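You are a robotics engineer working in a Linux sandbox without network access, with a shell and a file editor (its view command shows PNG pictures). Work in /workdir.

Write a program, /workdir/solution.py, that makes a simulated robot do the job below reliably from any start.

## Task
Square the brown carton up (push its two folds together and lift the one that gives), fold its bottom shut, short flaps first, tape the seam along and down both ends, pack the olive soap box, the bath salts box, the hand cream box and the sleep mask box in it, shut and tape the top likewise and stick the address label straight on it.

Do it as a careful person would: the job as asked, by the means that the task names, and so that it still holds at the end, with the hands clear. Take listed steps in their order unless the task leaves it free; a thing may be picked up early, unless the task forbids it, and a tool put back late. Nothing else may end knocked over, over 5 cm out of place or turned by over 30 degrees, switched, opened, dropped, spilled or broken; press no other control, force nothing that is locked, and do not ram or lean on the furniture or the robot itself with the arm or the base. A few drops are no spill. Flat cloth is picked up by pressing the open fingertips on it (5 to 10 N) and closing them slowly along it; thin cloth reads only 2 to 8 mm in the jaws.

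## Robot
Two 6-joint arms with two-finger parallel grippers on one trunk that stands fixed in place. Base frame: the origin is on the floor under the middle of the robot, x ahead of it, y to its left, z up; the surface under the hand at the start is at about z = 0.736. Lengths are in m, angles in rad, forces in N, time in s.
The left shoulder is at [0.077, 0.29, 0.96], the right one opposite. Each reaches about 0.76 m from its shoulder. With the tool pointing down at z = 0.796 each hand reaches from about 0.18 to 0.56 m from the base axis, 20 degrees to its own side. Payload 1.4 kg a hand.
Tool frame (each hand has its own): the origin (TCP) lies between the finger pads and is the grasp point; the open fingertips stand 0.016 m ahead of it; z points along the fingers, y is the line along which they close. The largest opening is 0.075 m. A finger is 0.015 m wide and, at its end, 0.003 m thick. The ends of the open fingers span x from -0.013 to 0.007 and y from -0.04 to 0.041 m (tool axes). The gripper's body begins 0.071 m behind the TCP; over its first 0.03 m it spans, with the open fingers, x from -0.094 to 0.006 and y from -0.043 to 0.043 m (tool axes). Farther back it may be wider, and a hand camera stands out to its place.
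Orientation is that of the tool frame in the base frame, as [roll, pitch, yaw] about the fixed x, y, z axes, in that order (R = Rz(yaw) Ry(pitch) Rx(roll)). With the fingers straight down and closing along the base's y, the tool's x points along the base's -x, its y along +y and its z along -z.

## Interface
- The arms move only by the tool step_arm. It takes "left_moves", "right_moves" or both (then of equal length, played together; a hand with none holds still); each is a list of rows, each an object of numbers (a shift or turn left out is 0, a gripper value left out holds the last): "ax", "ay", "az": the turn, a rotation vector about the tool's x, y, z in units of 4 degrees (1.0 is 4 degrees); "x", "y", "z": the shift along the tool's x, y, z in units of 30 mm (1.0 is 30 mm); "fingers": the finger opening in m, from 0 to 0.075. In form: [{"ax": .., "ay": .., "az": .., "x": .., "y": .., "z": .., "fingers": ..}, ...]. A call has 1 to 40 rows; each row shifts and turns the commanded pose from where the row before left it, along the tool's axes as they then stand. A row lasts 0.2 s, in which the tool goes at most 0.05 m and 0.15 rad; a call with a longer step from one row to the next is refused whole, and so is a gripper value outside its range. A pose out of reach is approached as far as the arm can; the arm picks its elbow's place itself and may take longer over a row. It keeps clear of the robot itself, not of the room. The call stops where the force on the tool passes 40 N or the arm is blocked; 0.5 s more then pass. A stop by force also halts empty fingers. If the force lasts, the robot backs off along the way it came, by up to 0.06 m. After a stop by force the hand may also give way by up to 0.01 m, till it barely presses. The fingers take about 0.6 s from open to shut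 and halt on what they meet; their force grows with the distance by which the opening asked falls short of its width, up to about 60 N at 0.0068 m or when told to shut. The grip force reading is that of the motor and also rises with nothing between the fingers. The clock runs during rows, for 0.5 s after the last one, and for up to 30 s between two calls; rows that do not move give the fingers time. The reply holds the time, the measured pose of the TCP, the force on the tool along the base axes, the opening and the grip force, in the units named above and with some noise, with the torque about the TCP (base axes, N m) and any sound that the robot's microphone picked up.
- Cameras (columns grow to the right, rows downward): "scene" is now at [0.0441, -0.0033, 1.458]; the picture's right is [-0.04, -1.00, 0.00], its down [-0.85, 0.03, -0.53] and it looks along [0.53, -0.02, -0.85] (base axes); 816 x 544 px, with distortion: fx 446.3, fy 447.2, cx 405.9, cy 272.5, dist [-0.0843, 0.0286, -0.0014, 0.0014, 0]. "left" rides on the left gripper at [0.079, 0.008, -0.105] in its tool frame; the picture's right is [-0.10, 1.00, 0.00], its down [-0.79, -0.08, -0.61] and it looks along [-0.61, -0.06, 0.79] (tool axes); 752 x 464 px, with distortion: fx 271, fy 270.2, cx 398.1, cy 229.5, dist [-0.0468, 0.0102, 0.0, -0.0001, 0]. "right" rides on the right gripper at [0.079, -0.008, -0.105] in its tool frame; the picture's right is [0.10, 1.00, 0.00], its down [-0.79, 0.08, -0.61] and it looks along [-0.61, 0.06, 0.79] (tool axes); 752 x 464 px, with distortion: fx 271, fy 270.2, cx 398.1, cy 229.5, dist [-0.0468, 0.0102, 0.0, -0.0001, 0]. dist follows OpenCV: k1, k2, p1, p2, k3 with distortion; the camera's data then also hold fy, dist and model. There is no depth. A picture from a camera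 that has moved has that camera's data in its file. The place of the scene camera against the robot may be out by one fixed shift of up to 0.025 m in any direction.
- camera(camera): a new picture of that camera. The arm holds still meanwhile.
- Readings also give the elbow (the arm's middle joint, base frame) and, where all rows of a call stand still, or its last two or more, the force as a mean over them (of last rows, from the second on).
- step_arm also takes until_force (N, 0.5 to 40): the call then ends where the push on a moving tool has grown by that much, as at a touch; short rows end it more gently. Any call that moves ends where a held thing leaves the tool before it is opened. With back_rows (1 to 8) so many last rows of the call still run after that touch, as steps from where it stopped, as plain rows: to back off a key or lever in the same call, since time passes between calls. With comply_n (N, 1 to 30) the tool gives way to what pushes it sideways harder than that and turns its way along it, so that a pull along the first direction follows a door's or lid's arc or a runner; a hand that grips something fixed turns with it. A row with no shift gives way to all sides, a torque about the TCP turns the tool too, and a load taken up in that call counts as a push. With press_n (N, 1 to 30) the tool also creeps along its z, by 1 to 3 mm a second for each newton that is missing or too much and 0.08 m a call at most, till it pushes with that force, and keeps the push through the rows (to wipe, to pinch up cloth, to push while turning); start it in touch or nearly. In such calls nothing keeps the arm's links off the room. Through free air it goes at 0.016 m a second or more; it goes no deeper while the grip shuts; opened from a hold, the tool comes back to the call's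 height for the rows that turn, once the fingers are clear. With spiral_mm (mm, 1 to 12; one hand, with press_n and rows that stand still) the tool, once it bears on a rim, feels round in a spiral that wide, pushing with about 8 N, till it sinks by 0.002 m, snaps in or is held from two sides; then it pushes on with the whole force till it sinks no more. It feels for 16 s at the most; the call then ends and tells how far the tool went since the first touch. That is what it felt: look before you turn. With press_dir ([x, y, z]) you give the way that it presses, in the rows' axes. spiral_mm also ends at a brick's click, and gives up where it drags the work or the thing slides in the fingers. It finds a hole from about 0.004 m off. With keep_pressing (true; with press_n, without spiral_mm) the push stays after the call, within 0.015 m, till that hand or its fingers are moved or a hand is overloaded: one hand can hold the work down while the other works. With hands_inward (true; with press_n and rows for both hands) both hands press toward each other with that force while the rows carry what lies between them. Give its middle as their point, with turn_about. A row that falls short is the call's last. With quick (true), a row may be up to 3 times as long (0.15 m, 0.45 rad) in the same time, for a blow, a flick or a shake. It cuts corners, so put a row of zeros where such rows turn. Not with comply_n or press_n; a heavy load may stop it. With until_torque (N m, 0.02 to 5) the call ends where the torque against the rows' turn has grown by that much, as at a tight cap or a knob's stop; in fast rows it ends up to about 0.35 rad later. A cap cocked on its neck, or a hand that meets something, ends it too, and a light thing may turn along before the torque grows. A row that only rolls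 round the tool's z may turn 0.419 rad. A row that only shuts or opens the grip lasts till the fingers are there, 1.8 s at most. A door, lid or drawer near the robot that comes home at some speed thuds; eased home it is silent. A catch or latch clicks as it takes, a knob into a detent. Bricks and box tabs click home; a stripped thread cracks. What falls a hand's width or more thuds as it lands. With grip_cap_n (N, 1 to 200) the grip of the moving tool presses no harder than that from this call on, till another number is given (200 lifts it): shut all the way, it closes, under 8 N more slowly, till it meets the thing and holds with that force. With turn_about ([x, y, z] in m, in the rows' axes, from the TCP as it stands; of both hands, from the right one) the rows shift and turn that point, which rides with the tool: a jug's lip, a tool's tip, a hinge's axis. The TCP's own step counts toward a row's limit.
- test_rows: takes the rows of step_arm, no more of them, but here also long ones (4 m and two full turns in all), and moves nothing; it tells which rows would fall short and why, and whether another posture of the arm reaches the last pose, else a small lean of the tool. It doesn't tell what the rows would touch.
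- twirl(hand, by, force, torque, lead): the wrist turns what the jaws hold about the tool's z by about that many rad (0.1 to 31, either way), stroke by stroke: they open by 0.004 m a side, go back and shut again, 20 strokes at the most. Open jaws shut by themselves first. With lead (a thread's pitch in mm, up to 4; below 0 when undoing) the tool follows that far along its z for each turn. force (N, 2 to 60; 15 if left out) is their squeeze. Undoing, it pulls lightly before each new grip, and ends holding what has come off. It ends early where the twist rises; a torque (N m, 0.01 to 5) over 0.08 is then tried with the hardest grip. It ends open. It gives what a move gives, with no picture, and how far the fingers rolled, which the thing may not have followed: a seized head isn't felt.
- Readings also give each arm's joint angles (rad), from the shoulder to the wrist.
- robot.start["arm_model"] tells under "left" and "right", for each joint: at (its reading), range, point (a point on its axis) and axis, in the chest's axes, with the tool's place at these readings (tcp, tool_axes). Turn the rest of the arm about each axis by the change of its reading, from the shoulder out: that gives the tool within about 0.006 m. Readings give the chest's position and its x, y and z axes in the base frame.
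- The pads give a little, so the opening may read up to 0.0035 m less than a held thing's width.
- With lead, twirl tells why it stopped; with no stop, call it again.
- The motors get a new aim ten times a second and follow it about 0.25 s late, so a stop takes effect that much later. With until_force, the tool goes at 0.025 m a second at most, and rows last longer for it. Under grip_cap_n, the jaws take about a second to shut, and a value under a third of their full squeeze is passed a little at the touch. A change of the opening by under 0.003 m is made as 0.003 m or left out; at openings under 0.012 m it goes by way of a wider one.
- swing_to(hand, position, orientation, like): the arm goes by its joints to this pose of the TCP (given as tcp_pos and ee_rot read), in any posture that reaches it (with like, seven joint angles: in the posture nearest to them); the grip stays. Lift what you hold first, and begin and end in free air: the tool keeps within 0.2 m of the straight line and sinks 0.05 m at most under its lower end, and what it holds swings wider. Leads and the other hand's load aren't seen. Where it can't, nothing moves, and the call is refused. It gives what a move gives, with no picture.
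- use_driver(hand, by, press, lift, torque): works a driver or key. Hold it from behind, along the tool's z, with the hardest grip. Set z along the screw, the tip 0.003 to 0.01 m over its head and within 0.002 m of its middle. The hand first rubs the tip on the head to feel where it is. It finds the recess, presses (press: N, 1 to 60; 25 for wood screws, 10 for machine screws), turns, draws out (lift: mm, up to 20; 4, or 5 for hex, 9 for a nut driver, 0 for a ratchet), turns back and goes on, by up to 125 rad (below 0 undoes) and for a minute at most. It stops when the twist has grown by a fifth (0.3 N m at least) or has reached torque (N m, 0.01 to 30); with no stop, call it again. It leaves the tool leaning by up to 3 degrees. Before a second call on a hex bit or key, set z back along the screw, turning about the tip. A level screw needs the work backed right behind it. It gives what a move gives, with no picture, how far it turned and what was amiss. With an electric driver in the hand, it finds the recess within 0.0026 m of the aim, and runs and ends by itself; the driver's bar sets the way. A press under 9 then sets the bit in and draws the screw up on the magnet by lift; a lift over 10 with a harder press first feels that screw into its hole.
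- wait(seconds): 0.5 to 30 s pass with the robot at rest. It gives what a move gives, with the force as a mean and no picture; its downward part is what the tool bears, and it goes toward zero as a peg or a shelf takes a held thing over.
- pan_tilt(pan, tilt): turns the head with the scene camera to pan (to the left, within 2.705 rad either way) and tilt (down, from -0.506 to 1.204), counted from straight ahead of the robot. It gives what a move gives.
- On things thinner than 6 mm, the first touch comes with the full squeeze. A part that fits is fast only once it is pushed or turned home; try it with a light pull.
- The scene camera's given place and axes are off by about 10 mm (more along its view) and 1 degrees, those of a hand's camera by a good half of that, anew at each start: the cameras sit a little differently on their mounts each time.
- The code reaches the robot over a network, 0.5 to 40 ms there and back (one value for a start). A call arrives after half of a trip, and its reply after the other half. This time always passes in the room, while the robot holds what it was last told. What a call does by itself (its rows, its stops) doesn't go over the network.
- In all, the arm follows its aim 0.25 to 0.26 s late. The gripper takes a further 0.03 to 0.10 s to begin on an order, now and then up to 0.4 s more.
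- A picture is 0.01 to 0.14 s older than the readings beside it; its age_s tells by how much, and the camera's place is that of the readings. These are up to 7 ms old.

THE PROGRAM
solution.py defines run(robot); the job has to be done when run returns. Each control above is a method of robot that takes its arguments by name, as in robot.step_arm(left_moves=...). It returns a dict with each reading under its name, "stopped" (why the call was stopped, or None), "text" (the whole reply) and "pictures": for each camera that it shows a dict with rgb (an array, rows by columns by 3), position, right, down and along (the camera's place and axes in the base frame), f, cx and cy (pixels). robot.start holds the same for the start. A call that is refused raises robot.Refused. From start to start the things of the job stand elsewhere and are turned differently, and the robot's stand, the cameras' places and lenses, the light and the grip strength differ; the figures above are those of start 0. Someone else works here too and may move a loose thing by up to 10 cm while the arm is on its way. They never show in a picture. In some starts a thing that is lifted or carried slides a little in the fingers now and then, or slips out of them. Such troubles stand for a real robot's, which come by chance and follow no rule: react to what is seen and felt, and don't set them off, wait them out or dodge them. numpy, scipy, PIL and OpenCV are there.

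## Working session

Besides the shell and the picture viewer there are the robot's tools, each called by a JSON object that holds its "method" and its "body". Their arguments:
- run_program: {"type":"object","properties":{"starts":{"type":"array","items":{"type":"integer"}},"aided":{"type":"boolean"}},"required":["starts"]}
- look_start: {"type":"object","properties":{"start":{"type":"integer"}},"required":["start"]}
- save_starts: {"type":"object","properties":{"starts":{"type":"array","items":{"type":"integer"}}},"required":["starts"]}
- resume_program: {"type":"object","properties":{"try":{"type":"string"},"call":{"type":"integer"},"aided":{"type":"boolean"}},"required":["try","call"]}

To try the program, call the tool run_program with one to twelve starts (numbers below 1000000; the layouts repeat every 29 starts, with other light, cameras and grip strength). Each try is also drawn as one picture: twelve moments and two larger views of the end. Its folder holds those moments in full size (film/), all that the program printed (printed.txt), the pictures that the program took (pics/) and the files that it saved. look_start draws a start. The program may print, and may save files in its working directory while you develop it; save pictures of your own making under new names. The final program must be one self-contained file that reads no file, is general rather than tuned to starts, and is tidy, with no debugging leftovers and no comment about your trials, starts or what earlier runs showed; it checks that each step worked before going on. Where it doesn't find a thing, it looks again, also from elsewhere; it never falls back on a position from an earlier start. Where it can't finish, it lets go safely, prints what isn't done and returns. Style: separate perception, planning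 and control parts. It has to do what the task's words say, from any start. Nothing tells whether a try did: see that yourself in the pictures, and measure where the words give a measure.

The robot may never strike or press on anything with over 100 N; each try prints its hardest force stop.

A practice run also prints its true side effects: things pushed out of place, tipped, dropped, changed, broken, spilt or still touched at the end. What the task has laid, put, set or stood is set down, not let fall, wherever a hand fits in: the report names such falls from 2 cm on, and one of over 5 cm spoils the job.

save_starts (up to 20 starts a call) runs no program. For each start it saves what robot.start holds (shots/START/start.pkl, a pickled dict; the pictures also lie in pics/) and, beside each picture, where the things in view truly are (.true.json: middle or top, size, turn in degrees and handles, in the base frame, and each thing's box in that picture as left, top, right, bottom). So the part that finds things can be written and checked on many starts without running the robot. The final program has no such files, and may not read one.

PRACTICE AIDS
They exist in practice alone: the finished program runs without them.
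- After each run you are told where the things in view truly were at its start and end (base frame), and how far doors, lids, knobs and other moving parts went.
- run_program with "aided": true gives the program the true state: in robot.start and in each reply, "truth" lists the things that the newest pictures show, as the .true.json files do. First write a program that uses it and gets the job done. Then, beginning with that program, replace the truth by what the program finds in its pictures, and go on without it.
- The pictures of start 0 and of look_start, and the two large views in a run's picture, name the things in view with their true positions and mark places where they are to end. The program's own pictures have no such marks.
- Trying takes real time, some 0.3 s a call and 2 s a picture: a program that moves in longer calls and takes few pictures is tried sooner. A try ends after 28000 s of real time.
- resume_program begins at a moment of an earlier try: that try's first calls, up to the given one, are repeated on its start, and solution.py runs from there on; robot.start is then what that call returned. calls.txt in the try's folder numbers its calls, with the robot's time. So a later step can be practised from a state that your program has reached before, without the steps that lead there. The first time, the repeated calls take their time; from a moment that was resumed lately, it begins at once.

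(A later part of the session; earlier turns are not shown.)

```bash
cd /workdir && cat src/80_job.py && cat dev/aid.py && cat dev/mk.sh
```

```text
# ======================================================================================
# The job
# ======================================================================================

ASIDE = {"left": (vec(0.18, 0.52, 1.0), tool(55, 10)), "right": (vec(0.17, -0.55, 1.0), tool(-60, 10))}
ROUGH_TABLE_HEIGHT = 0.736
ATTEMPTS = 8
DEPTHS = ((0.0022, 0.0028), (0.0015, 0.002), (0.003, 0.0035))


class Bench:
    """What is known of the things on the table, and looking for them."""

    def __init__(self, rig, senses):
        self.rig, self.senses = rig, senses
        self.table = self.carton = self.gun = self.gun_home = self.label = self.label_hold = None
        self.goods, self.packed = {}, {}

    def things(self, *but):
        if self.carton is None:
            return []
        named = {name: [box] for name, box in self.goods.items()}
        named["carton"] = [self.carton.bounds()]
        named["gun"] = within_frame(self.gun, GUN_BOXES)
        named["label"] = within_frame(self.label, [FEEDER]) + [(self.label, LABEL_HALF)]
        return [box for name, boxes in named.items() if name not in but for box in boxes]

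    def space(self, *but):
        return Space(self.rig, self.table, self.things(*but))

    def rest(self):
        for hand in HANDS:
            go(self.rig, self.table, self.things("carton") + self.carton.panels(), hand, self.rig.arm[hand].joints(WATCH[hand]), 0.0)

    def tour(self, hand, *stops):
        """Views by a hand's camera from some lists of joint angles."""
        views = []
        for pending in stops:
            while pending:
                goal = pending.pop(int(np.abs(pending - self.rig.joints(hand)).sum(1).argmin()))
                with suppress(Unfinished):
                    go(self.rig, self.table, self.things(), hand, goal, margins=[0.05])
                    views.append(self.rig.look(hand))
        go(self.rig, self.table, self.things(), hand, self.rig.arm[hand].joints(ASIDE[hand]), margins=(0.05, 0.03))
        return views

    def survey(self):
        """Look at the table with all cameras, calibrate the robot on the flat carton, and find the things."""
        rig, senses = self.rig, self.senses
        for hand in HANDS:
            rig.anchor(hand)
        rig.sweep(fingers=dict.fromkeys(HANDS, OPEN), **{hand: [rig.arm[hand].joints(ASIDE[hand])] for hand in HANDS})
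        rig.turn_head(-0.2, 1.0)
        first = [Picture(rig.look(), plan_grid(0.01, ROUGH_TABLE_HEIGHT)[25:55, 50:130].reshape(-1, 3))]
        self.table = senses.table = Table(first[0], ROUGH_TABLE_HEIGHT)
        flat = found(find_flat_carton(first[0], self.table), "flat carton")
        self.table.carve(first, [(flat, FLAT_HALF + 0.008)])
        goods = [point for point in (spot_goods(name, first, self.table) for name in GOODS) if point is not None]
        beside = {"left": np.median(goods or [flat[0] + 0.35 * Y], 0), "right": (find_gun(first, self.table) or shifted(flat, -0.3 * Y))[0]}
        views = [first[0].view]
        for hand in HANDS:
            space = Space(rig, self.table, [])
            views += self.tour(hand, space.viewpoints(hand, flat[0], 8), space.viewpoints(hand, beside[hand], 3, (0.3, 0.4)))
        views.append(rig.look())
        flat = senses.calibrate(views, flat)
        self.table = senses.table = Table(senses.picture(views[-1]), flat[0][2])
        pictures = [senses.picture(view) for view in views]
        senses.usual = {camera: np.median([picture.base for picture in pictures if picture.view.name == camera], 0) for camera in CAMERAS}
        self.goods = {name: found(find_goods(name, pictures, self.table), name) for name in GOODS}
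        self.gun = self.gun_home = found(find_gun(pictures, self.table), "tape gun")
        self.label = found(find_label(pictures, self.table), "label")
        self.carton = lying(flat, rad(2))
        self.table.carve(pictures, self.things("carton") + within_frame(self.gun, [GUN_ROOM])
                         + [(flat, FLAT_HALF), (self.label, LABEL_HALF + 0.03 * UP)])
        self.rest()

    def find(self, name, finder, *places):
        """What finder(pictures) gives; if that is nothing, the hands' cameras look at some places from elsewhere."""
        self.rest()
        pictures = self.senses.pictures()
        thing = finder(pictures)
        for hand in HANDS:
            if thing is None:
                views = self.tour(hand, *(self.space().viewpoints(hand, point, 2, (0.28, 0.42), 0.05) for point in places))
                pictures += map(self.senses.picture, views + [self.rig.look()])
                thing = finder(pictures)
                self.rest()
        return found(thing, name)

    def find_carton(self, expected):
        self.carton, guesses = expected, [expected] + ways_to_rest(expected, self.table.height)
        self.carton = self.find("carton", lambda pictures: find_carton(self.senses.sights(pictures), guesses, doubts_at_rest), expected.pose[0])

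    def find_gun(self, expected):
        self.gun = expected
        self.gun = self.find("tape gun", partial(find_gun, table=self.table), expected[0])

    def find_box(self, name, expected):
        """Find one of the goods that is not yet packed, on the table or in the carton; if it has moved, from close by."""
        self.goods[name] = known = expected, self.goods[name][1]

        def finder(pictures):
            close = len(pictures) > len(CAMERAS)
            box = find_goods(name, pictures, self.table, known, tumbled=close)
            self.goods[name] = box or known
            return box if close or box and apart(box[0], expected)[0] < 0.012 else None

        self.goods[name] = box = self.find(name, finder, expected[0], self.carton.pose[0])
        if self.carton.shut(LOWER) and (np.abs(local(self.carton.pose, box[0][0])) < (LONG / 2, SHORT / 2, 1.0)).all():
            self.packed[name] = within_frame(invert(self.carton.pose), [self.goods.pop(name)])[0]

    def find_all(self):
        """Find the things anew: any of them may have been moved."""
        self.find_carton(self.carton)
        untouched = self.gun is self.gun_home
        self.find_gun(self.gun)
        self.gun_home = self.gun if untouched else self.gun_home
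        for name, (pose, _) in list(self.goods.items()):
            self.find_box(name, pose)
        if not self.label_hold:
            self.label = self.find("label", partial(find_label, table=self.table), self.label[0])


def merit(plan, wanted):
    """0 for a plan with the room wanted, and less by what it lacks; what is to follow may have a little less."""
    return min(plan.ease(with_following=False) - wanted, 0) + min(plan.ease() - wanted + TIGHT, 0)


def both_ways(box):
    return [((box[0][0], box[0][1] @ rot_z(half)), box[1]) for half in (0, np.pi)]


class Job(Bench):
    """The steps of the job. Each goes on from how the things are, and raises Unfinished unless it sees that it is done."""

    attempt, hints = 0, ()

    # ---- Planning and making room

    def wanted_room(self):
        return TIGHT * (0.6 + self.attempt % 2)

    def plan(self, handled, *manoeuvres, attempts=2):
        return best_plan(self.space(*handled), manoeuvres, attempts, self.wanted_room(), self.hints)

    def perform(self, plan):
        if plan.ease(with_following=False) < -TIGHT * (1 + self.attempt / 2):
            raise Unfinished("the arms have no room for it")
        do, self.hints = Performance(self.rig, self.senses, plan), plan.hints()
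        try:
            return plan.manoeuvre(do)
        except Unfinished:
            do.let_go()
            raise

    def arrange(self, handled, *groups):
        """A plan from the first of some groups of manoeuvres that has room enough, for which the goods and the gun are moved if need be."""
        loose, options = tuple(name for name in ("gun", *self.goods) if name not in handled), []
        for manoeuvres, ignored in itertools.product(filter(None, groups), dict.fromkeys([(), tuple(self.goods), loose])):
            plan = self.plan([*handled, *ignored], *manoeuvres, attempts=3 + self.attempt)
            options.append((merit(plan, self.wanted_room()) - TIGHT / 3 * len(options), plan, ignored))
            if max(option[0] for option in options) >= -TIGHT / 3 * len(options):
                break
        _, plan, ignored = max(options, key=lambda option: option[0])

        def ease_with(boxes):
            return plan.within(Space(self.rig, self.table, plan.space.things + boxes)).ease() - min(plan.ease(), TIGHT)

        for name in ignored:
            if ease_with(within_frame(self.gun, GUN_BOXES) if name == "gun" else [self.goods[name]]) < -0.001:
                (self.lay_gun_ready if name == "gun" else partial(self.lay_box_aside, name))(
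                    lambda boxes: ease_with([(pose, half + 0.01) for pose, half in boxes]) > -0.001)
        return plan.within(self.space(*handled))

    def work_on_carton(self, manoeuvre, *handled, most_shifts=1):
        """Perform a manoeuvre on the carton, after shifting that to a better place if need be."""
        for shifts_left in range(most_shifts, -1, -1):
            direct = partial(manoeuvre, carton=self.carton)
            plan = self.arrange(["carton", *handled], [direct], shifts_left and shifts(self.carton, manoeuvre))
            if plan.manoeuvre is direct:
                return self.perform(plan)
            self.find_carton(self.perform(plan))

    def move_gun(self, *goals):
        self.find_gun(self.perform(self.plan(["gun"], *(partial(move_gun, gun=self.gun, goal=goal) for goal in goals))))

    def ease_of_taking(self, gun):
        return Plan(self.space("gun", "carton"), lambda do: take_gun(do, gun, taping_grip(do))).ease()

    def lay_gun_ready(self, harmless=lambda boxes: True):
        """Lay the gun out of the way and, if it can be, so that it can be taken for taping."""
        def places(wish):
            return self.space("gun").free_places(wish, (0.06, 0.06, 0.3), GUN_BALLS, GUN_FEET, 0.012)

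        ready = (gun for gun in places((vec(0.46, -0.58, self.gun[0][2]), rot_z(rad(40))))
                 if all(self.ease_of_taking(swung(gun, gun[0], yaw * UP)) > TIGHT for yaw in (-0.08, 0.08)))
        goals = (gun for gun in itertools.chain(ready, places(self.gun)) if harmless(within_frame(gun, GUN_BOXES)))
        self.move_gun(*itertools.islice(goals, 5))

    def neighbours(self, name):
        return [box for other, box in self.goods.items() if other != name]

    def lay_box(self, name, wish, suits):
        """Lay one of the goods near a point, in a place for which suits(box) holds."""
        def takings():
            return [dict(hand=hand, name=name, box=box) for box in both_ways(self.goods[name]) for hand in self.hands_for(box[0][0])]

        def moving():
            return self.plan(["carton", *self.goods], *(partial(move_box, **taking, goal=goal, around=self.carton.panels() + self.neighbours(name))
                                                        for pair in goals for taking in takings() for goal, _ in pair), attempts=1)

        (middle, _), half = self.goods[name]
        places = self.space(name).free_places((vec(*wish, middle[2]), np.eye(3)), (0.08, 0.08, 2.0), filling(half, 0.012), CORNERS[::2] * half, 0.02)
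        goals = list(itertools.islice((both_ways((pose, half)) for pose in places if any(map(suits, both_ways((pose, half))))), 4))
        plan = moving()
        if plan.ease() < 0:
            drawing = self.plan([name], *(partial(draw_box, **taking) for taking in takings()), attempts=3)
            if drawing.ease() > plan.ease():
                self.find_box(name, self.perform(drawing))
                plan = moving()
        self.find_box(name, self.perform(plan))

    def lay_box_aside(self, name, harmless):
        """Lay one of the goods out of the way, where it can easily be taken."""
        space, around = self.space("carton", *self.goods), self.carton.panels() + self.neighbours(name)
        self.lay_box(name, (0.36, 0.25), lambda box: harmless([box]) and Plan(
            space, lambda do: pick_box(do, "left", name, box, box_grip(do, box[1], -30, -10, 20), around)).ease() > 0)

    def hands_for(self, point):
        """The hands that reach a point on the table with ease, or else the nearer one."""
        distances = {hand: norm((point - self.rig.arm[hand].shoulder)[:2]) for hand in HANDS}
        return [hand for hand in HANDS if distances[hand] < max(0.52, min(distances.values()) + 0.03)]

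    # ---- The steps

    def square_up(self):
        if not self.carton.stands() and self.carton.angle < rad(17):
            self.find_carton(self.work_on_carton(partial(open_up, depths=dict(zip(HANDS, DEPTHS[self.attempt % 3])))))
            if self.carton.angle < rad(17):
                raise Unfinished("it has stayed flat")
        if not self.carton.stands():
            self.find_carton(self.work_on_carton(stand_up))
        if not self.carton.stands():
            raise Unfinished("it does not stand")

    def fold(self):
        """Fold the upper flaps so far that they can be pressed shut."""
        def folded(walls, degrees):
            return self.carton.flaps[UPPER, list(walls)].min() > rad(degrees) and abs(self.carton.angle - SQUARE) < rad(8)

        tallest = max((2 * half[2] for _, half in self.packed.values()), default=0.0)
        deepest = min(90 + deg(np.arcsin(min((2 * SHORT_HINGE - BOARD - tallest) / FLAP, 1.0))), DEEPEST)
        for manoeuvre, walls, degrees in ((tuck, [LEFT], 50), (fold, range(4), 28)):
            if not folded(walls, degrees):
                self.find_carton(self.work_on_carton(partial(manoeuvre, deepest=deepest)))
            if not folded(walls, degrees):
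                raise Unfinished("the flaps have sprung back")

    def seal(self):
        if self.ease_of_taking(self.gun) < TIGHT / 2:
            self.lay_gun_ready()
        self.fold()
        self.find_carton(self.work_on_carton(partial(tape, gun=self.gun), "gun"))
        shares = [share for share in tape_shares(self.senses.pictures(), self.carton) if share is not None]
        if not self.carton.shut(UPPER) or min(shares, default=0.0) < 0.7:
            raise Unfinished("the tape does not hold all the way")

    def turn_over(self):
        height, halves = self.table.height, [self.goods[name][1] for name in GOODS]
        if self.carton.stands() and self.carton.shut(UPPER):
            self.find_carton(self.work_on_carton(partial(lay_down, height=height)))
        if not self.carton.stands():
            self.find_carton(self.perform(self.plan(["carton"], *(
                partial(set_upright, carton=self.carton, height=height, following=partial(try_packing, halves=halves, hand=hand))
                for hand in HANDS), attempts=1)))
        if not (self.carton.stands() and self.carton.shut(LOWER)):
            raise Unfinished("it does not stand on its bottom")

    def pack(self, name):
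        """Pack one of the goods; first the carton or the box is moved, if no hand can both take it and put it in."""
        def packing(hand, box):
            return partial(pack, carton=self.carton, hand=hand, name=name, box=box, packed=packed, loose=self.neighbours(name))

        packed, handled = list(self.packed.values()), ["carton", *self.goods]
        for moves_left in (2, 1, 0) * (name in self.goods):
            box = self.goods[name]
            trials = [partial(try_packing, halves=[box[1]], hand=hand, packed=packed) for hand in HANDS]
            trial = self.plan(["carton"], *(partial(one, carton=self.carton) for one in trials))
            taker, enough, self.hints = trial.manoeuvre.keywords["hand"], min(trial.ease(), TIGHT) - 0.002, trial.chosen
            plan = self.plan(handled, *(packing(hand, one) for hand in self.hands_for(box[0][0]) for one in both_ways(box)), attempts=1)
            if plan.ease() > max(enough, 0) or not moves_left:
                self.packed[name] = self.perform(plan)
                del self.goods[name]
                return self.find_carton(self.carton)
            if trial.ease() > 0 or moves_left == 1:
                space = self.space(*handled)
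                self.lay_box(name, (0.38, 0.2 if taker == "left" else -0.02), lambda box: taker in self.hands_for(box[0][0])
                             and Plan(space, packing(taker, box), trial.chosen).ease() > enough)
            else:
                self.find_carton(self.perform(self.plan(["carton"], *(shift for one in trials for shift in shifts(self.carton, one)))))

    def stick_label(self):
        if not self.label_hold:
            self.label_hold = self.work_on_carton(partial(take_label, label=self.label), "label")
        if self.rig.load["left"].source:
            self.work_on_carton(partial(lay_label, hold=self.label_hold), most_shifts=0)
        self.find_carton(self.carton)
        goal = compose(self.carton.pose, LABEL_SPOT)
        label = self.find("label on the carton", partial(fit_label, guess=goal, spread=(0.015, 0.015, 0.0005, 0.1)), goal[0])
        self.work_on_carton(partial(smooth_label, label=label), most_shifts=0)
        self.rest()
        if apart(label, goal)[1] > rad(8):
            print("The label is not straight.")

    def return_gun(self):
        self.move_gun(self.gun_home)
        near(self.gun, self.gun_home, "tape gun")

    def steps(self):
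        return [("finding the things", self.survey), ("squaring the carton up", self.square_up),
                ("shutting and taping the bottom", self.seal), ("turning the carton over", self.turn_over),
                *(("packing the " + name, partial(self.pack, name)) for name in GOODS),
                ("shutting and taping the top", self.seal), ("sticking the label on", self.stick_label),
                ("putting the tape gun back", self.return_gun)]

    def carry_out(self, name, step):
        """Try a step until it is done; gives whether it is."""
        for self.attempt in range(ATTEMPTS):
            try:
                if self.attempt and self.carton:
                    self.find_all()
                step()
                return True
            except Unfinished as trouble:
                print("Trouble with %s: %s." % (name, trouble))
        return False


def run(robot):
    rig = Rig(robot)
    job = Job(rig, Senses(rig))
    undone = list(itertools.dropwhile(lambda step: job.carry_out(*step), job.steps()))
    if len(undone) > 1 and job.gun is not job.gun_home and job.carry_out(*undone[-1]):
        undone.pop()
    print("Not done: %s." % ", ".join(name for name, _ in undone) if undone else "All done.")
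"runs Job steps with logging; truth senses where asked"
from feas import *
class Truth(Senses):
    "logs the senses against the truth; saves the pictures for offline work"
    USE=set();G=None
    def true_carton(s,e):
        for g in (e,e.inverted()):
            c=true_carton(s.now,g);c=c.at(compose(s.G,c.pose));c=c if g is e else c.inverted()
            if c.pose[1][:,2]@e.pose[1][:,2]>-.3: break
        return c
    def true(s,n,e,*a):
        if n in('carton','hanging'): return s.true_carton(e)
        if n=='gun': p=compose(s.G,tpose(s.now['red tape gun']));return vec(*p[0][:2],e[0][2]),p[1]
        if n=='label': p=compose(s.G,tpose(s.now['address label']));y0=heading(e[1][:,0]);return p[0],rot_z(y0+wrap(heading(p[1][:,1])-y0,np.pi))
        if n=='box':
            t=s.now[a[0]];p=compose(s.G,tpose(t));y=heading(p[1][:,int(t['size'][1]>t['size'][0])]);y0=heading(e[1][:,0]);return p[0],rot_z(y0+wrap(y-y0,np.pi))
        if n=='gun_grip':
            g=s.now['red tape gun'];P=compose(s.rig.pose('right'),invert(e));c=local(P,place(s.G,g['centre']));d=c-local(P,place(s.G,g['handles'][0]))
            return compose(invert((c,rot_y(-np.arctan2(d[2],d[0])))),e)
def diff(a,e):
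    if isinstance(a,Carton): return '%s th%.0f up%s lo%s'%(diff(a.pose,e.pose),deg(a.angle),*np.round(deg(a.flaps)).astype(int))
    return 'd%s r%s'%(np.round(local(e,a[0])*1000).astype(int),np.round(deg(turn_of(e[1].T@a[1]))).astype(int))
def sq(t): return ' '.join(t.split()).replace('[ ','[')
def logged(s,n,e,a,real,tag=''):
    r=s.rig.robot;n0=r.n;s.now={};got=full=None;look=Rig.look;AG.clear()
    def lk(rig,name='scene'): v=look(rig,name);s.now.update(v.truth);return v
    Rig.look=lk
    try: full=real();got=full[0] if tag and n=='box' else full
    except Unfinished as x:
        if n not in s.USE or tag: raise
        print('   sense',n,'failed:',x)
    finally:
        Rig.look=look
        try: t=s.true(n,got or e,*a) if s.now and s.G else None
        except (KeyError,AttributeError) as x: t=None
        pickle.dump(dict(sense=n,find=bool(tag),expected=e,details=a,true=t,got=got,views=(n0+1,r.n),usual=s.usual),open('sense_%04d.pkl'%r.n,'wb'))
        big=got is None or (t is not None and worst_err(got,t)>.008)
        line=sq('#%d %s%s %s'%(r.n,tag,n,diff(got or t or e,e))+(' FAILED' if got is None else ' ERR '+err(got,t) if t is not None else '')+(' ag%.2f'%AG[-1] if AG else ''))
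        with open('trace.txt','a') as f: print(line,file=f)
        if big or LOUD: print(line)
    return t if n in s.USE and t is not None and not tag else full
LOUD=[];AG=[]
_ag=sol.agreement
def ag(*a): AG.append(_ag(*a));return AG[-1]
sol.agreement=ag
_ts=sol.tape_shares
def ts(*a): r=_ts(*a);print('tape shares',[None if x is None else round(float(x),2) for x in r]);return r
sol.tape_shares=ts
def worst_err(g,t): return .6*norm(rim_points(stacked(g.panels()))-rim_points(stacked(t.panels())),axis=1)[:160].max() if isinstance(g,Carton) else np.dot(apart(g,t),(1,.05))
def wrapsense(n): setattr(Truth,n,lambda s,e,*a:logged(s,n,e,a,lambda:getattr(Senses,n)(s,e,*a)))
def err(g,t): return diff(Carton(g.pose,g.angle-t.angle,g.flaps-t.flaps),t) if isinstance(g,Carton) else diff(g,t)
for n in('carton','hanging','gun','gun_grip','box','label'): wrapsense(n)
_find=Bench.find
def find(J,name,finder,*places):
    J.rest();n,e={'carton':('carton',J.carton),'tape gun':('gun',J.gun),'label':('label',J.label)}.get(name) or (('box',J.goods[name][0]) if name in GOODS else ('label',finder.keywords['guess']))
    return logged(J.senses,n,e,(name,),lambda:_find(J,name,finder,*places),'find ')
Bench.find=find
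_perf=Job.perform
def perform(s,p):
    if not s.rig.load['left'].source or 1: save(s,'c%d'%s.rig.robot.n,True)
    print('> #%d'%s.rig.robot.n,p.manoeuvre.func.__name__,brief(result(p)),worst(p) if p.ease()<.001 else '');return _perf(s,p)
Job.perform=perform
_call=Rig.call
def call(s,name,**kw):
    "trace of each move to trace.txt"
    r=_call(s,name,**kw)
    if name=='step_arm':
        import traceback
        w=next(('%s:%d'%(fr.name,fr.lineno) for fr in traceback.extract_stack()[::-1] if ('60_moves' in fr.filename or '80_job' in fr.filename) and fr.name!='roll'),'')
        T=s.robot.now;t=''
        try: c=true_carton(T);t='C%s y%.0f z%s th%.0f %s'%(np.round(c.pose[0]*1000).astype(int),deg(heading(c.pose[1][:,0])),np.round(c.pose[1][:,2],2),deg(c.angle),np.round(deg(c.flaps)).astype(int).ravel())
        except Exception: c=None
        with open('trace.txt','a') as f: print(sq('#%d %s %s %s'%(s.robot.n,w,' '.join('%s lag%s P%s w%.1f'%(h[0],np.round(s.lag(h)*1000).astype(int),np.round(s.push(h)).astype(int),s.width(h)*1000) for h in HANDS if h+'_moves' in kw),t)),file=f)
        with open('trace.pkl','ab') as f: pickle.dump(dict(n=s.robot.n,where=w,T=T,aim=dict(s.aim),pose={h:s.pose(h) for h in HANDS},w={h:s.width(h) for h in HANDS},load=dict(s.load),text=r['text'],t=r.get('t')),f)
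    return r
Rig.call=call
def save(J,i,quiet=False):
    r=J.rig.robot;J.rig.robot=None;J.rig.reading={k:v for k,v in J.rig.reading.items() if k!='pictures'}
    pickle.dump((J,r.n,r.T),open('job_%s.pkl'%i,'wb'));J.rig.robot=r
    if not quiet: print('== step',i,'at call',r.n,'t %.0f cpu %.0f'%(J.rig.reading['t'],time.process_time()))
def load(robot,run,i):
    J,robot.n,T=pickle.load(open(rundir(run)+'/job_%s.pkl'%i,'rb'));J.rig.robot=robot;robot.T={**T,**robot.T};return J
def quiet():
    "everything goes to log.txt; only troubles are printed"
    import builtins;P=builtins.print
    def pr(*a,**k):
        if 'file' in k: return P(*a,**k)
        t=' '.join(map(str,a))
        with open('log.txt','a') as f: P(t,file=f)
        if t.startswith(('Trouble','UNFIN','The label')): P(t[:130])
    builtins.print=pr
def steps(J,first=0,last=99,attempts=2):
    sol.ATTEMPTS=attempts
    for i,(n,f) in list(enumerate(J.steps()))[first:last+1]:
        if not J.carry_out(n,f):
            for c in CAMERAS: J.rig.look(c)
            save(J,'end');break
        if i==0 and J.rig.robot.T:
            from data import gauge
            J.senses.G=gauge(flat_of(J.carton),J.rig.robot.T)
        save(J,i+1)
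    return J
def fresh(robot): rig=Rig(robot);return Job(rig,Truth(rig))
def quick(robot):
    "a Job as after the survey, from the stored world of this start (0..28)"
    from data import gauge,raw
    s=int(os.getcwd().split('start')[-1]);r0,f,B,g,l,tb,bases=world(s);rig=Rig(robot);rig.arm,rig.mount=r0.arm,r0.mount
    for h in HANDS: rig.anchor(h)
    rig.turn_head(-0.2,1.0)
    J=Job(rig,Truth(rig));J.table,J.carton,J.goods,J.gun,J.gun_home,J.label=tb,lying(f,rad(2)),B,g,g,l;J.senses.table=tb;J.senses.G=gauge(f,raw(s)[3]);J.senses.usual=bases if isinstance(bases,dict) else {}
    J.rest();return J
#!/bin/bash
{ echo "import sys; sys.path.insert(0,'/workdir/dev')"; echo "from aid import *"; cat; cat <<'X'
def run(robot):
    try: exp(Spy(robot))
    except Unfinished as e: print("UNFINISHED",e)
    finally: robot.pan_tilt(pan=2.6,tilt=-0.5)
X
} > /workdir/solution.py
```

```bash
cd /workdir && sed -n 296,396p src/60_moves.py
```

```text
        def tip(angle, force):
            return on_flap(carton, "right", angle, along, slanting(carton.pose, -np.interp(angle, (20, 70), leans), across, 180), force)

        do.among(carton.panels(but=[NEAR]))
        do.travel(0.0, right=tip(first[RIGHT] - 22, 0))
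        do.among(carton.panels(but=ENDS + (NEAR,)))
        for tips in ([tip(first[RIGHT], 0), tip(first[RIGHT] + 20, 4.8), tip(first[RIGHT] + 42, 4.8)],
                     [tip(angle, 4.8) for angle in np.linspace(first[RIGHT] + 55, deepest, 4)]):
            do.move(0.01, hold=len(tips), right=tips, left=[bearing(grip("left"), pose) for pose in tips])
        do.move(0.02, right=[tip(angle, 0) for angle in np.linspace(deepest - 15, 40, 4)], left=grip("left"))
        carton = carton.folded([RIGHT], 78)
    if first[NEAR] < 25:
        press = partial(touching, R=slanting(carton.pose, -do.choose(22, 30, 38), do.choose(-10, 0, 25)))
        do.among(carton.panels())
        do.travel(0.0, right=press(carton.pose, (-0.05, 0.03, SHORT_HINGE + 0.05)))
        do.among(carton.panels(but=ENDS + (NEAR,)))
        do.move(0.012, right=press(carton.pose, (-0.05, 0.03, SHORT_HINGE - 0.02), force=-3 * UP))
        bend("left")
        do.move(0.02, right=press(carton.pose, (-0.02, 0.035, SHORT_HINGE + 0.1)))
    carton = carton.folded([NEAR], 45)
    R = approach("right", do.choose(0, 15, 25))
    carton = do.see("carton", carton)
    seize("right", R)
    bend("right")
    do.among([])
    do.move(0.02, hold=8, **{hand: [grip(hand, angle, 3) for angle in (62, 80)] for hand in HANDS})
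    do.move(0.02, **{hand: [grip(hand, angle) for angle in (62, 42)] for hand in HANDS})
    do.release("right", 0.03)
    do.move(0.02, right=backed(grip("right", 42), 0.06))
    return carton.folded(SIDES, 42), tilt["left"]


def draw(do, carton, hand, grip, following, *yaws):
    """Draw the carton by a flap, which a hand holds in the pose grip(carton), to where a manoeuvre can follow."""
    do.among([])
    goal = spot(do, carton.pose[0][2], *yaws)
    way = [carton.at(blend(carton.pose, goal, t)[:2]) for t in np.linspace(0, 1, 4)]
    for carton in way[1:]:
        do.fit_in(carton.pose, CARTON_BALLS if carton.angle > rad(84) else SKEWED_BALLS, FEET)
    do.move(0.015, **{hand: [above(grip(one), 0.004) for one in way] + [grip(carton)]})
    do.release(hand, 0.03)
    do.move(0.02, **{hand: backed(grip(carton), 0.05)})
    do.ahead(following, carton)
    return carton


def fold(do, carton, deepest):
    carton, tilt = fold_flaps(do, carton, deepest)
    do.among(carton.panels())
    do.rest("right")
    return draw(do, carton, "left", lambda carton: long_flap_grip(carton, "left", tilt, 42),
                lambda do, carton: run_tape(do, carton, taping_grip(do)), -80, -55, -30)


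# ---- Taping

def gun_load(grip):
    return load_of(grip, GUN_BALLS, GUN_WEIGHT, GUN_CENTRE, ROLLER)


def take_gun(do, gun, grip, around=()):
    do.among(within_frame(gun, GUN_BOXES) + list(around))
    do.travel(0.06, right=above(compose(gun, grip), 0.07))
    gun = do.see("gun", gun)
    do.among(within_frame(gun, GUN_BOXES) + list(around))
    do.move(0.015, settle=["right"], right=[above(compose(gun, grip), 0.06), compose(gun, grip)])
    do.take("right", 2 * HANDLE[1][1], gun_load(grip))
    do.among(around)
    return gun


def lay_gun(do, gun, grip, around=()):
    do.move(0.012, right=compose(gun, grip))
    do.release("right", 0.035)
    do.among(within_frame(gun, GUN_BOXES) + list(around))
    do.move(0.025, right=above(compose(gun, grip), 0.07))


def move_gun(do, gun, goal):
    """Lay the gun in another pose near by."""
    grip = vec(do.choose(-0.09, -0.07, -0.06), HANDLE[0][0][1], -0.003), tool(0, do.choose(-5, 5, 45))
    gun, lift = take_gun(do, gun, grip), do.choose(0.01, 0.015, 0.1)
    do.move(0.012, right=[above(compose(blend(gun, goal, t), grip), lift) for t in (0.0, 0.5, 1.0)])
    lay_gun(do, goal, grip)
    return goal


def taping_grip(do):
    """The right hand's pose on the gun for taping; the wrist reaches it only if the gun lies well turned to the left."""
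    return vec(-0.06, HANDLE[0][0][1], -0.003), tool(180, do.choose(-15, 0, 8))


def tape(do, carton, gun):
    grip = taping_grip(do)
    gun = take_gun(do, gun, grip, carton.panels())
    do.move(0.025, right=above(compose(gun, grip), 0.08))
    carton, grip = run_tape(do, carton, grip)
    do.travel(right=above(compose(gun, grip), 0.05))
    lay_gun(do, gun, grip, carton.panels())
    return carton
```

```bash
cd /workdir && cat src/55_rehearse.py src/70_perform.py
```

```text
# ======================================================================================
# Planning: rehearsing a manoeuvre to find its free choices
# ======================================================================================
# A manoeuvre is a function of an actor, `do`. It is played many times on a Rehearsal, which only notes how much room
# the arms have, and then once on a Performance, which moves the robot.

WATCH = {"left": (vec(0.42, 0.21, 1.22), tool(-52, 66, 72)), "right": (vec(0.34, -0.51, 1.05), tool(30, 64, 204))}
ROOMY, TIGHT, HOPELESS = 0.012, 0.004, -0.035     # the room that is aimed at, that which will do, and that which is given up


class Actor:
    """What a manoeuvre tells about its circumstances, and the choices that were made for it."""

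    def __init__(self, chosen):
        self.chosen, self.asked, self.stage, self.work = chosen, Counter(), 0, []

    def key(self, bounds):
        self.asked[bounds, self.stage] += 1
        return bounds + (self.asked[bounds, self.stage], self.stage)

    def choose(self, low, usual, high):
        """A number that the planner may pick."""
        return self.chosen.get(self.key((low, usual, high)), usual)

    def among(self, boxes):
        """Name the boxes of the work: the fingertips and loads may touch them, and the hands come close."""
        self.work = list(boxes)

    def ahead(self, manoeuvre, *arguments):
        """Name a manoeuvre that is to follow, and must be left room."""

    def mind(self, *eases):
        """Name further distances that must be kept above 0."""

    def fit_in(self, pose, balls, feet=()):
        """Name a pose of the work in which its balls must be clear of the things and its feet on the table."""


class Rehearsal(Actor):
    """Plays a manoeuvre in the mind. `seen` holds what its first looks showed; what came before them is done with."""

    def __init__(self, space, chosen, seen, memory):
        super().__init__(chosen)
        self.space, self.seen, self.memory = space, list(seen), memory
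        self.free, self.eases, self.own_count = [], [], None
        self.poses, self.widths, self.loads = dict(space.poses), dict(space.widths), dict(space.load)
        self.among([])

    def key(self, bounds):
        key = super().key(bounds)
        self.free += [key] * (not self.seen)
        return key

    def among(self, boxes):
        self.work = stacked(list(boxes) or TRUNK)
        self.work_key = hash(b"".join(part.tobytes() for part in self.work))

    def see(self, sense, expected, *details):
        return self.seen.pop(0) if self.seen else expected

    def ahead(self, manoeuvre, *arguments):
        self.own_count, self.stage = self.own_count or len(self.eases), self.stage + 1
        self.rest(*HANDS)
        manoeuvre(self, *arguments)

    def room(self, hand, pose):
        """The room of an arm at a pose in several respects, and its posture there."""
        width, load, push = self.widths[hand], self.loads[hand], push_of(pose)
        key = hand, width, self.work_key, hash(b"".join(part.tobytes() for part in (*pose, load.balls)))
        if key not in self.memory:
            arm, held = self.space.arm[hand], len(load.balls)
            q, short = arm.inverse(pose)
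            (centres, radii), told = posture = self.space.posture(hand, q, width, load, push)
            q = q + arm.strain(q, load, push) if push.any() else q
            allowed = np.full(len(radii), ROOMY - TIGHT)
            allowed[:held + 2 * len(FINGER_BALLS)] = [ROOMY] * held + 2 * [1.0 if z > -0.02 else ROOMY for z in FINGER_BALLS[:, 2]]
            gaps = (self.space.clearance(centres, radii), self.space.guard_room(hand, *told),
                    (centres[:, 2] - radii + allowed).min() - self.space.table.height, (box_gaps(self.work, centres) - radii + allowed).min())
            self.memory[key] = np.append(0.1 * arm.margins(q, short), gaps), posture
        return self.memory[key]

    def reach(self, poses, parts=1):
        """Note the least room on the way to some poses, tried at so many points."""
        eases = []
        for part in range(0 if self.seen else parts, 0, -1):
            now = {hand: pose if part == parts else blend(self.poses[hand], pose, part / parts) for hand, pose in poses.items()}
            rooms = {hand: self.room(hand, pose) for hand, pose in {**self.poses, **now}.items()}
            eases.append(np.concatenate([rooms[hand][0] for hand in poses] + [[arms_apart(rooms["left"][1], rooms["right"][1])]]))
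        self.eases += [np.min(eases, 0)] if eases else []
        self.poses.update(poses)

    def mind(self, *eases):
        self.eases += [] if self.seen else [vec(*eases)]

    def fit_in(self, pose, balls, feet=()):
        pose = above(pose, self.space.table.height + 0.02 - pose[0][2]) if len(feet) else pose
        self.mind(self.space.clearance(place(pose, balls[:, :3]), balls[:, 3], sideways=len(feet) > 0),
                  *self.space.table.inset(place(pose, np.reshape(feet, (-1, 3)))))

    def travel(self, fingers=None, **poses):
        for hand, pose in poses.items():
            self.widths[hand] = self.widths[hand] if fingers is None else fingers
            self.reach({hand: pose})

    def rest(self, *hands):
        for hand in hands:
            self.poses[hand], self.widths[hand] = WATCH[hand], 0.0

    def move(self, step, fingers=None, hold=0, steer=(), settle=(), **ways):
        self.widths.update(fingers or {})
        ways = {hand: way if isinstance(way, list) else [way] for hand, way in ways.items()}
        for leg in range(max(map(len, ways.values()))):
            poses = {hand: way[min(leg, len(way) - 1)] for hand, way in ways.items()}
            self.reach(poses, 1 + int(max(norm(pose[0] - self.poses[hand][0]) for hand, pose in poses.items()) / 0.055))

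    def grip(self, **openings):
        self.move(0.0, openings, **{hand: self.poses[hand] for hand in openings})

    def take(self, hand, thickness, load=Load(), most=200):
        self.widths[hand], self.loads[hand] = thickness, load

    def bear(self, hand, load):
        self.loads[hand] = load

    def withdraw(self, hand, way):
        self.move(0.0, **{hand: way})

    def release(self, hand, by):
        self.loads[hand] = Load()
        self.grip(**{hand: min(self.widths[hand] + by, OPEN)})


class Plan:
    """A manoeuvre with the choices that give it the most room."""

    def __init__(self, space, manoeuvre, chosen=()):
        self.space, self.manoeuvre, self.chosen, self.seen, self.memory = space, manoeuvre, dict(chosen), [], {}

    def within(self, space):
        """The same plan among other things."""
        return Plan(space, self.manoeuvre, self.chosen)

    def hints(self):
        """The choices as the manoeuvre that follows asks for them."""
        return {**self.chosen, **{(*key[:-1], key[-1] - 1): value for key, value in self.chosen.items() if key[-1]}}

    def rehearse(self, chosen=()):
        rehearsal = Rehearsal(self.space, {**self.chosen, **dict(chosen)}, self.seen, self.memory)
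        self.manoeuvre(rehearsal)
        return rehearsal

    def ease(self, with_following=True):
        """The least room in what is left to do; below 0 it fails."""
        rehearsal = self.rehearse()
        return min((eases.min() for eases in rehearsal.eases[:None if with_following else rehearsal.own_count]), default=ROOMY)

    def improve(self, attempt=0, rounds=25):
        """Improve the choices that are still open: from those so far; in later attempts after a leap in one, or in all at random."""
        keys = self.rehearse().free
        if not keys:
            return
        low, usual, high = np.array(keys)[:, :3].T

        def shortfalls(z):
            x = low + (z - 1) * (high - low)
            rehearsal = self.rehearse(zip(keys, x))
            eases, own = np.concatenate(rehearsal.eases), sum(map(len, rehearsal.eases[:rehearsal.own_count]))
            lacks = (np.maximum(ROOMY - eases, 0) + 4 * np.maximum(TIGHT - eases, 0)) / ROOMY
            return np.r_[lacks[:own], 3 * np.arcsinh(lacks[own:] / 3), (x - usual) / (high - low)]

        now = 1 + np.clip((vec(*(self.chosen.get(key, key[1]) for key in keys)) - low) / (high - low), 0.01, 0.99)
        start, before = np.clip(now + np.random.default_rng(attempt).normal(0, 0.25 * min(attempt, 1), len(keys)), 1.01, 1.99), shortfalls(now)
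        if attempt % 2:
            leaps = [np.where(one, end, now) for one in np.eye(len(keys)) for end in (1.1, 1.9)]
            start = min(leaps, key=lambda z: shortfalls(z) ** 2 @ np.where(before > 1, 1, 0.05))
        fit = least_squares(shortfalls, start, bounds=(1, 2), diff_step=0.003, ftol=0.01, xtol=0.001, max_nfev=rounds)
        if 2 * fit.cost < before @ before:
            self.chosen.update(zip(keys, low + (fit.x - 1) * (high - low)))
        self.memory.clear()


def best_plan(space, manoeuvres, attempts=1, wanted=TIGHT, hints=()):
    """The plan for one of some manoeuvres that has room enough, else for that with the most. Hints are earlier choices."""
    plans = [max((Plan(space, manoeuvre, chosen) for chosen in ({}, hints)), key=lambda plan: min(plan.ease(), wanted)) for manoeuvre in manoeuvres]
    if not plans:
        raise Unfinished("there is no room for it")
    for attempt, plan in itertools.product(range(attempts), sorted(plans, key=lambda plan: -min(plan.ease(), -ROOMY))):
        if (HOPELESS if attempt else -np.inf) < plan.ease() < ROOMY:
            plan.improve(attempt)
        if plan.ease() > wanted:
            return plan
    return max(plans, key=Plan.ease)


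# ======================================================================================
# Control: performing a planned manoeuvre
# ======================================================================================

def go(rig, table, boxes, hand, goal, fingers=None, margins=(0.025, 0.008)):
    """Bring an arm to some joint angles, round the things."""
    fingers = {} if fingers is None or abs(fingers - rig.width(hand)) < 0.002 else {hand: fingers}
    space, start = Space(rig, table, boxes, **fingers), rig.arm[hand].joints(rig.aim[hand])
    if fingers or np.abs(goal - start).max() > 0.001:
        way = next(filter(None, (space.route(hand, start, goal, margin) for margin in margins)), None)
        if way is None:
            raise Unfinished("the %s arm has no free way" % hand)
        rig.trim[hand] = np.zeros(6)
        rig.sweep(fingers=fingers, **{hand: way})


class Performance(Actor):
    """Plays a planned manoeuvre on the robot, and plans the rest anew after each look."""

    def __init__(self, rig, senses, plan):
        super().__init__(plan.chosen)
        self.rig, self.senses, self.plan = rig, senses, plan

    def see(self, sense, expected, *details):
        self.plan.seen.append(getattr(self.senses, sense)(expected, *details))
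        if self.plan.ease() < TIGHT:
            self.plan.improve()
        if self.plan.ease(with_following=False) < -ROOMY:
            raise Unfinished("the work has moved out of reach")
        return self.plan.seen[-1]

    def go(self, hand, pose, fingers=None):
        go(self.rig, self.plan.space.table, self.plan.space.things + self.work, hand, self.rig.arm[hand].joints(pose), fingers)

    def travel(self, fingers=None, **poses):
        """Bring the hands through free air to poses, one after the other."""
        for hand, pose in poses.items():
            self.go(hand, pose, fingers)
        self.rig.settle(*poses)

    def rest(self, *hands):
        for hand in hands:
            self.go(hand, WATCH[hand], 0.0)

    def move(self, step, fingers=None, hold=0, steer=(), settle=(), **ways):
        """Move in straight lines, by `step` a row. Then the hands in `steer` or `settle` make up for their lag."""
        self.rig.move(step, fingers, hold, **ways)
        for hand in ways:
            if self.rig.load[hand].source and self.rig.width(hand) < 0.0002:
                raise Unfinished("the %s hand has lost its hold" % hand)
            if norm(self.rig.lag(hand)) > 0.035:
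                raise Unfinished("the %s hand has slipped or is caught" % hand)
        self.rig.settle(*settle)
        for hand in steer:
            self.rig.steer(hand)

    def withdraw(self, hand, way):
        """Move up along the part of a way that lies above the hand."""
        self.rig.move(0.015, **{hand: [pose for pose in way[:-1] if pose[0][2] > self.rig.pose(hand)[0][2]] + way[-1:]})

    def grip(self, **openings):
        self.rig.grip(**openings)

    def take(self, hand, thickness, load=Load(), most=200):
        """Shut a hand on something that thick."""
        self.rig.grip(most, **{hand: 0.0})
        if not max(0.4 * thickness, thickness - 0.012, 0.0002) < self.rig.width(hand) < 1.2 * thickness + 0.005:
            self.release(hand, 0.025)
            raise Unfinished("the %s hand has missed its grip" % hand)
        self.bear(hand, load)

    def bear(self, hand, load):
        """Say what a shut hand holds."""
        self.rig.load[hand] = load._replace(source=load.source or self.rig.load[hand].source or self.rig.aim[hand][:2])

    def release(self, hand, by):
        self.rig.load[hand], self.rig.trim[hand] = Load(), self.rig.trim[hand] * (self.rig.load[hand].weight < 2)
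        self.rig.grip(**{hand: self.rig.width(hand) + by})

    def let_go(self):
        """After a trouble: put back what is carried, and lift the hands off the work. Only the label stays in the fingers."""
        rig = self.rig
        with suppress(Unfinished):
            rig.relax()
        for hand, load in sorted(rig.load.items(), key=lambda item: item[1].weight):
            with suppress(Unfinished):
                if load.weight:
                    put_back(self, hand, load.source)
            with suppress(Unfinished):
                if rig.width(hand) > BOARD / 3:
                    self.release(hand, 0.025)
                if apart(rig.aim[hand], WATCH[hand])[0] > 0.05:
                    space = Space(rig, self.plan.space.table, self.plan.space.things)
                    plan = best_plan(space, [partial(back_off, hand=hand, pose=rig.aim[hand], work=self.work)])
                    plan.manoeuvre(Performance(rig, self.senses, plan))
```

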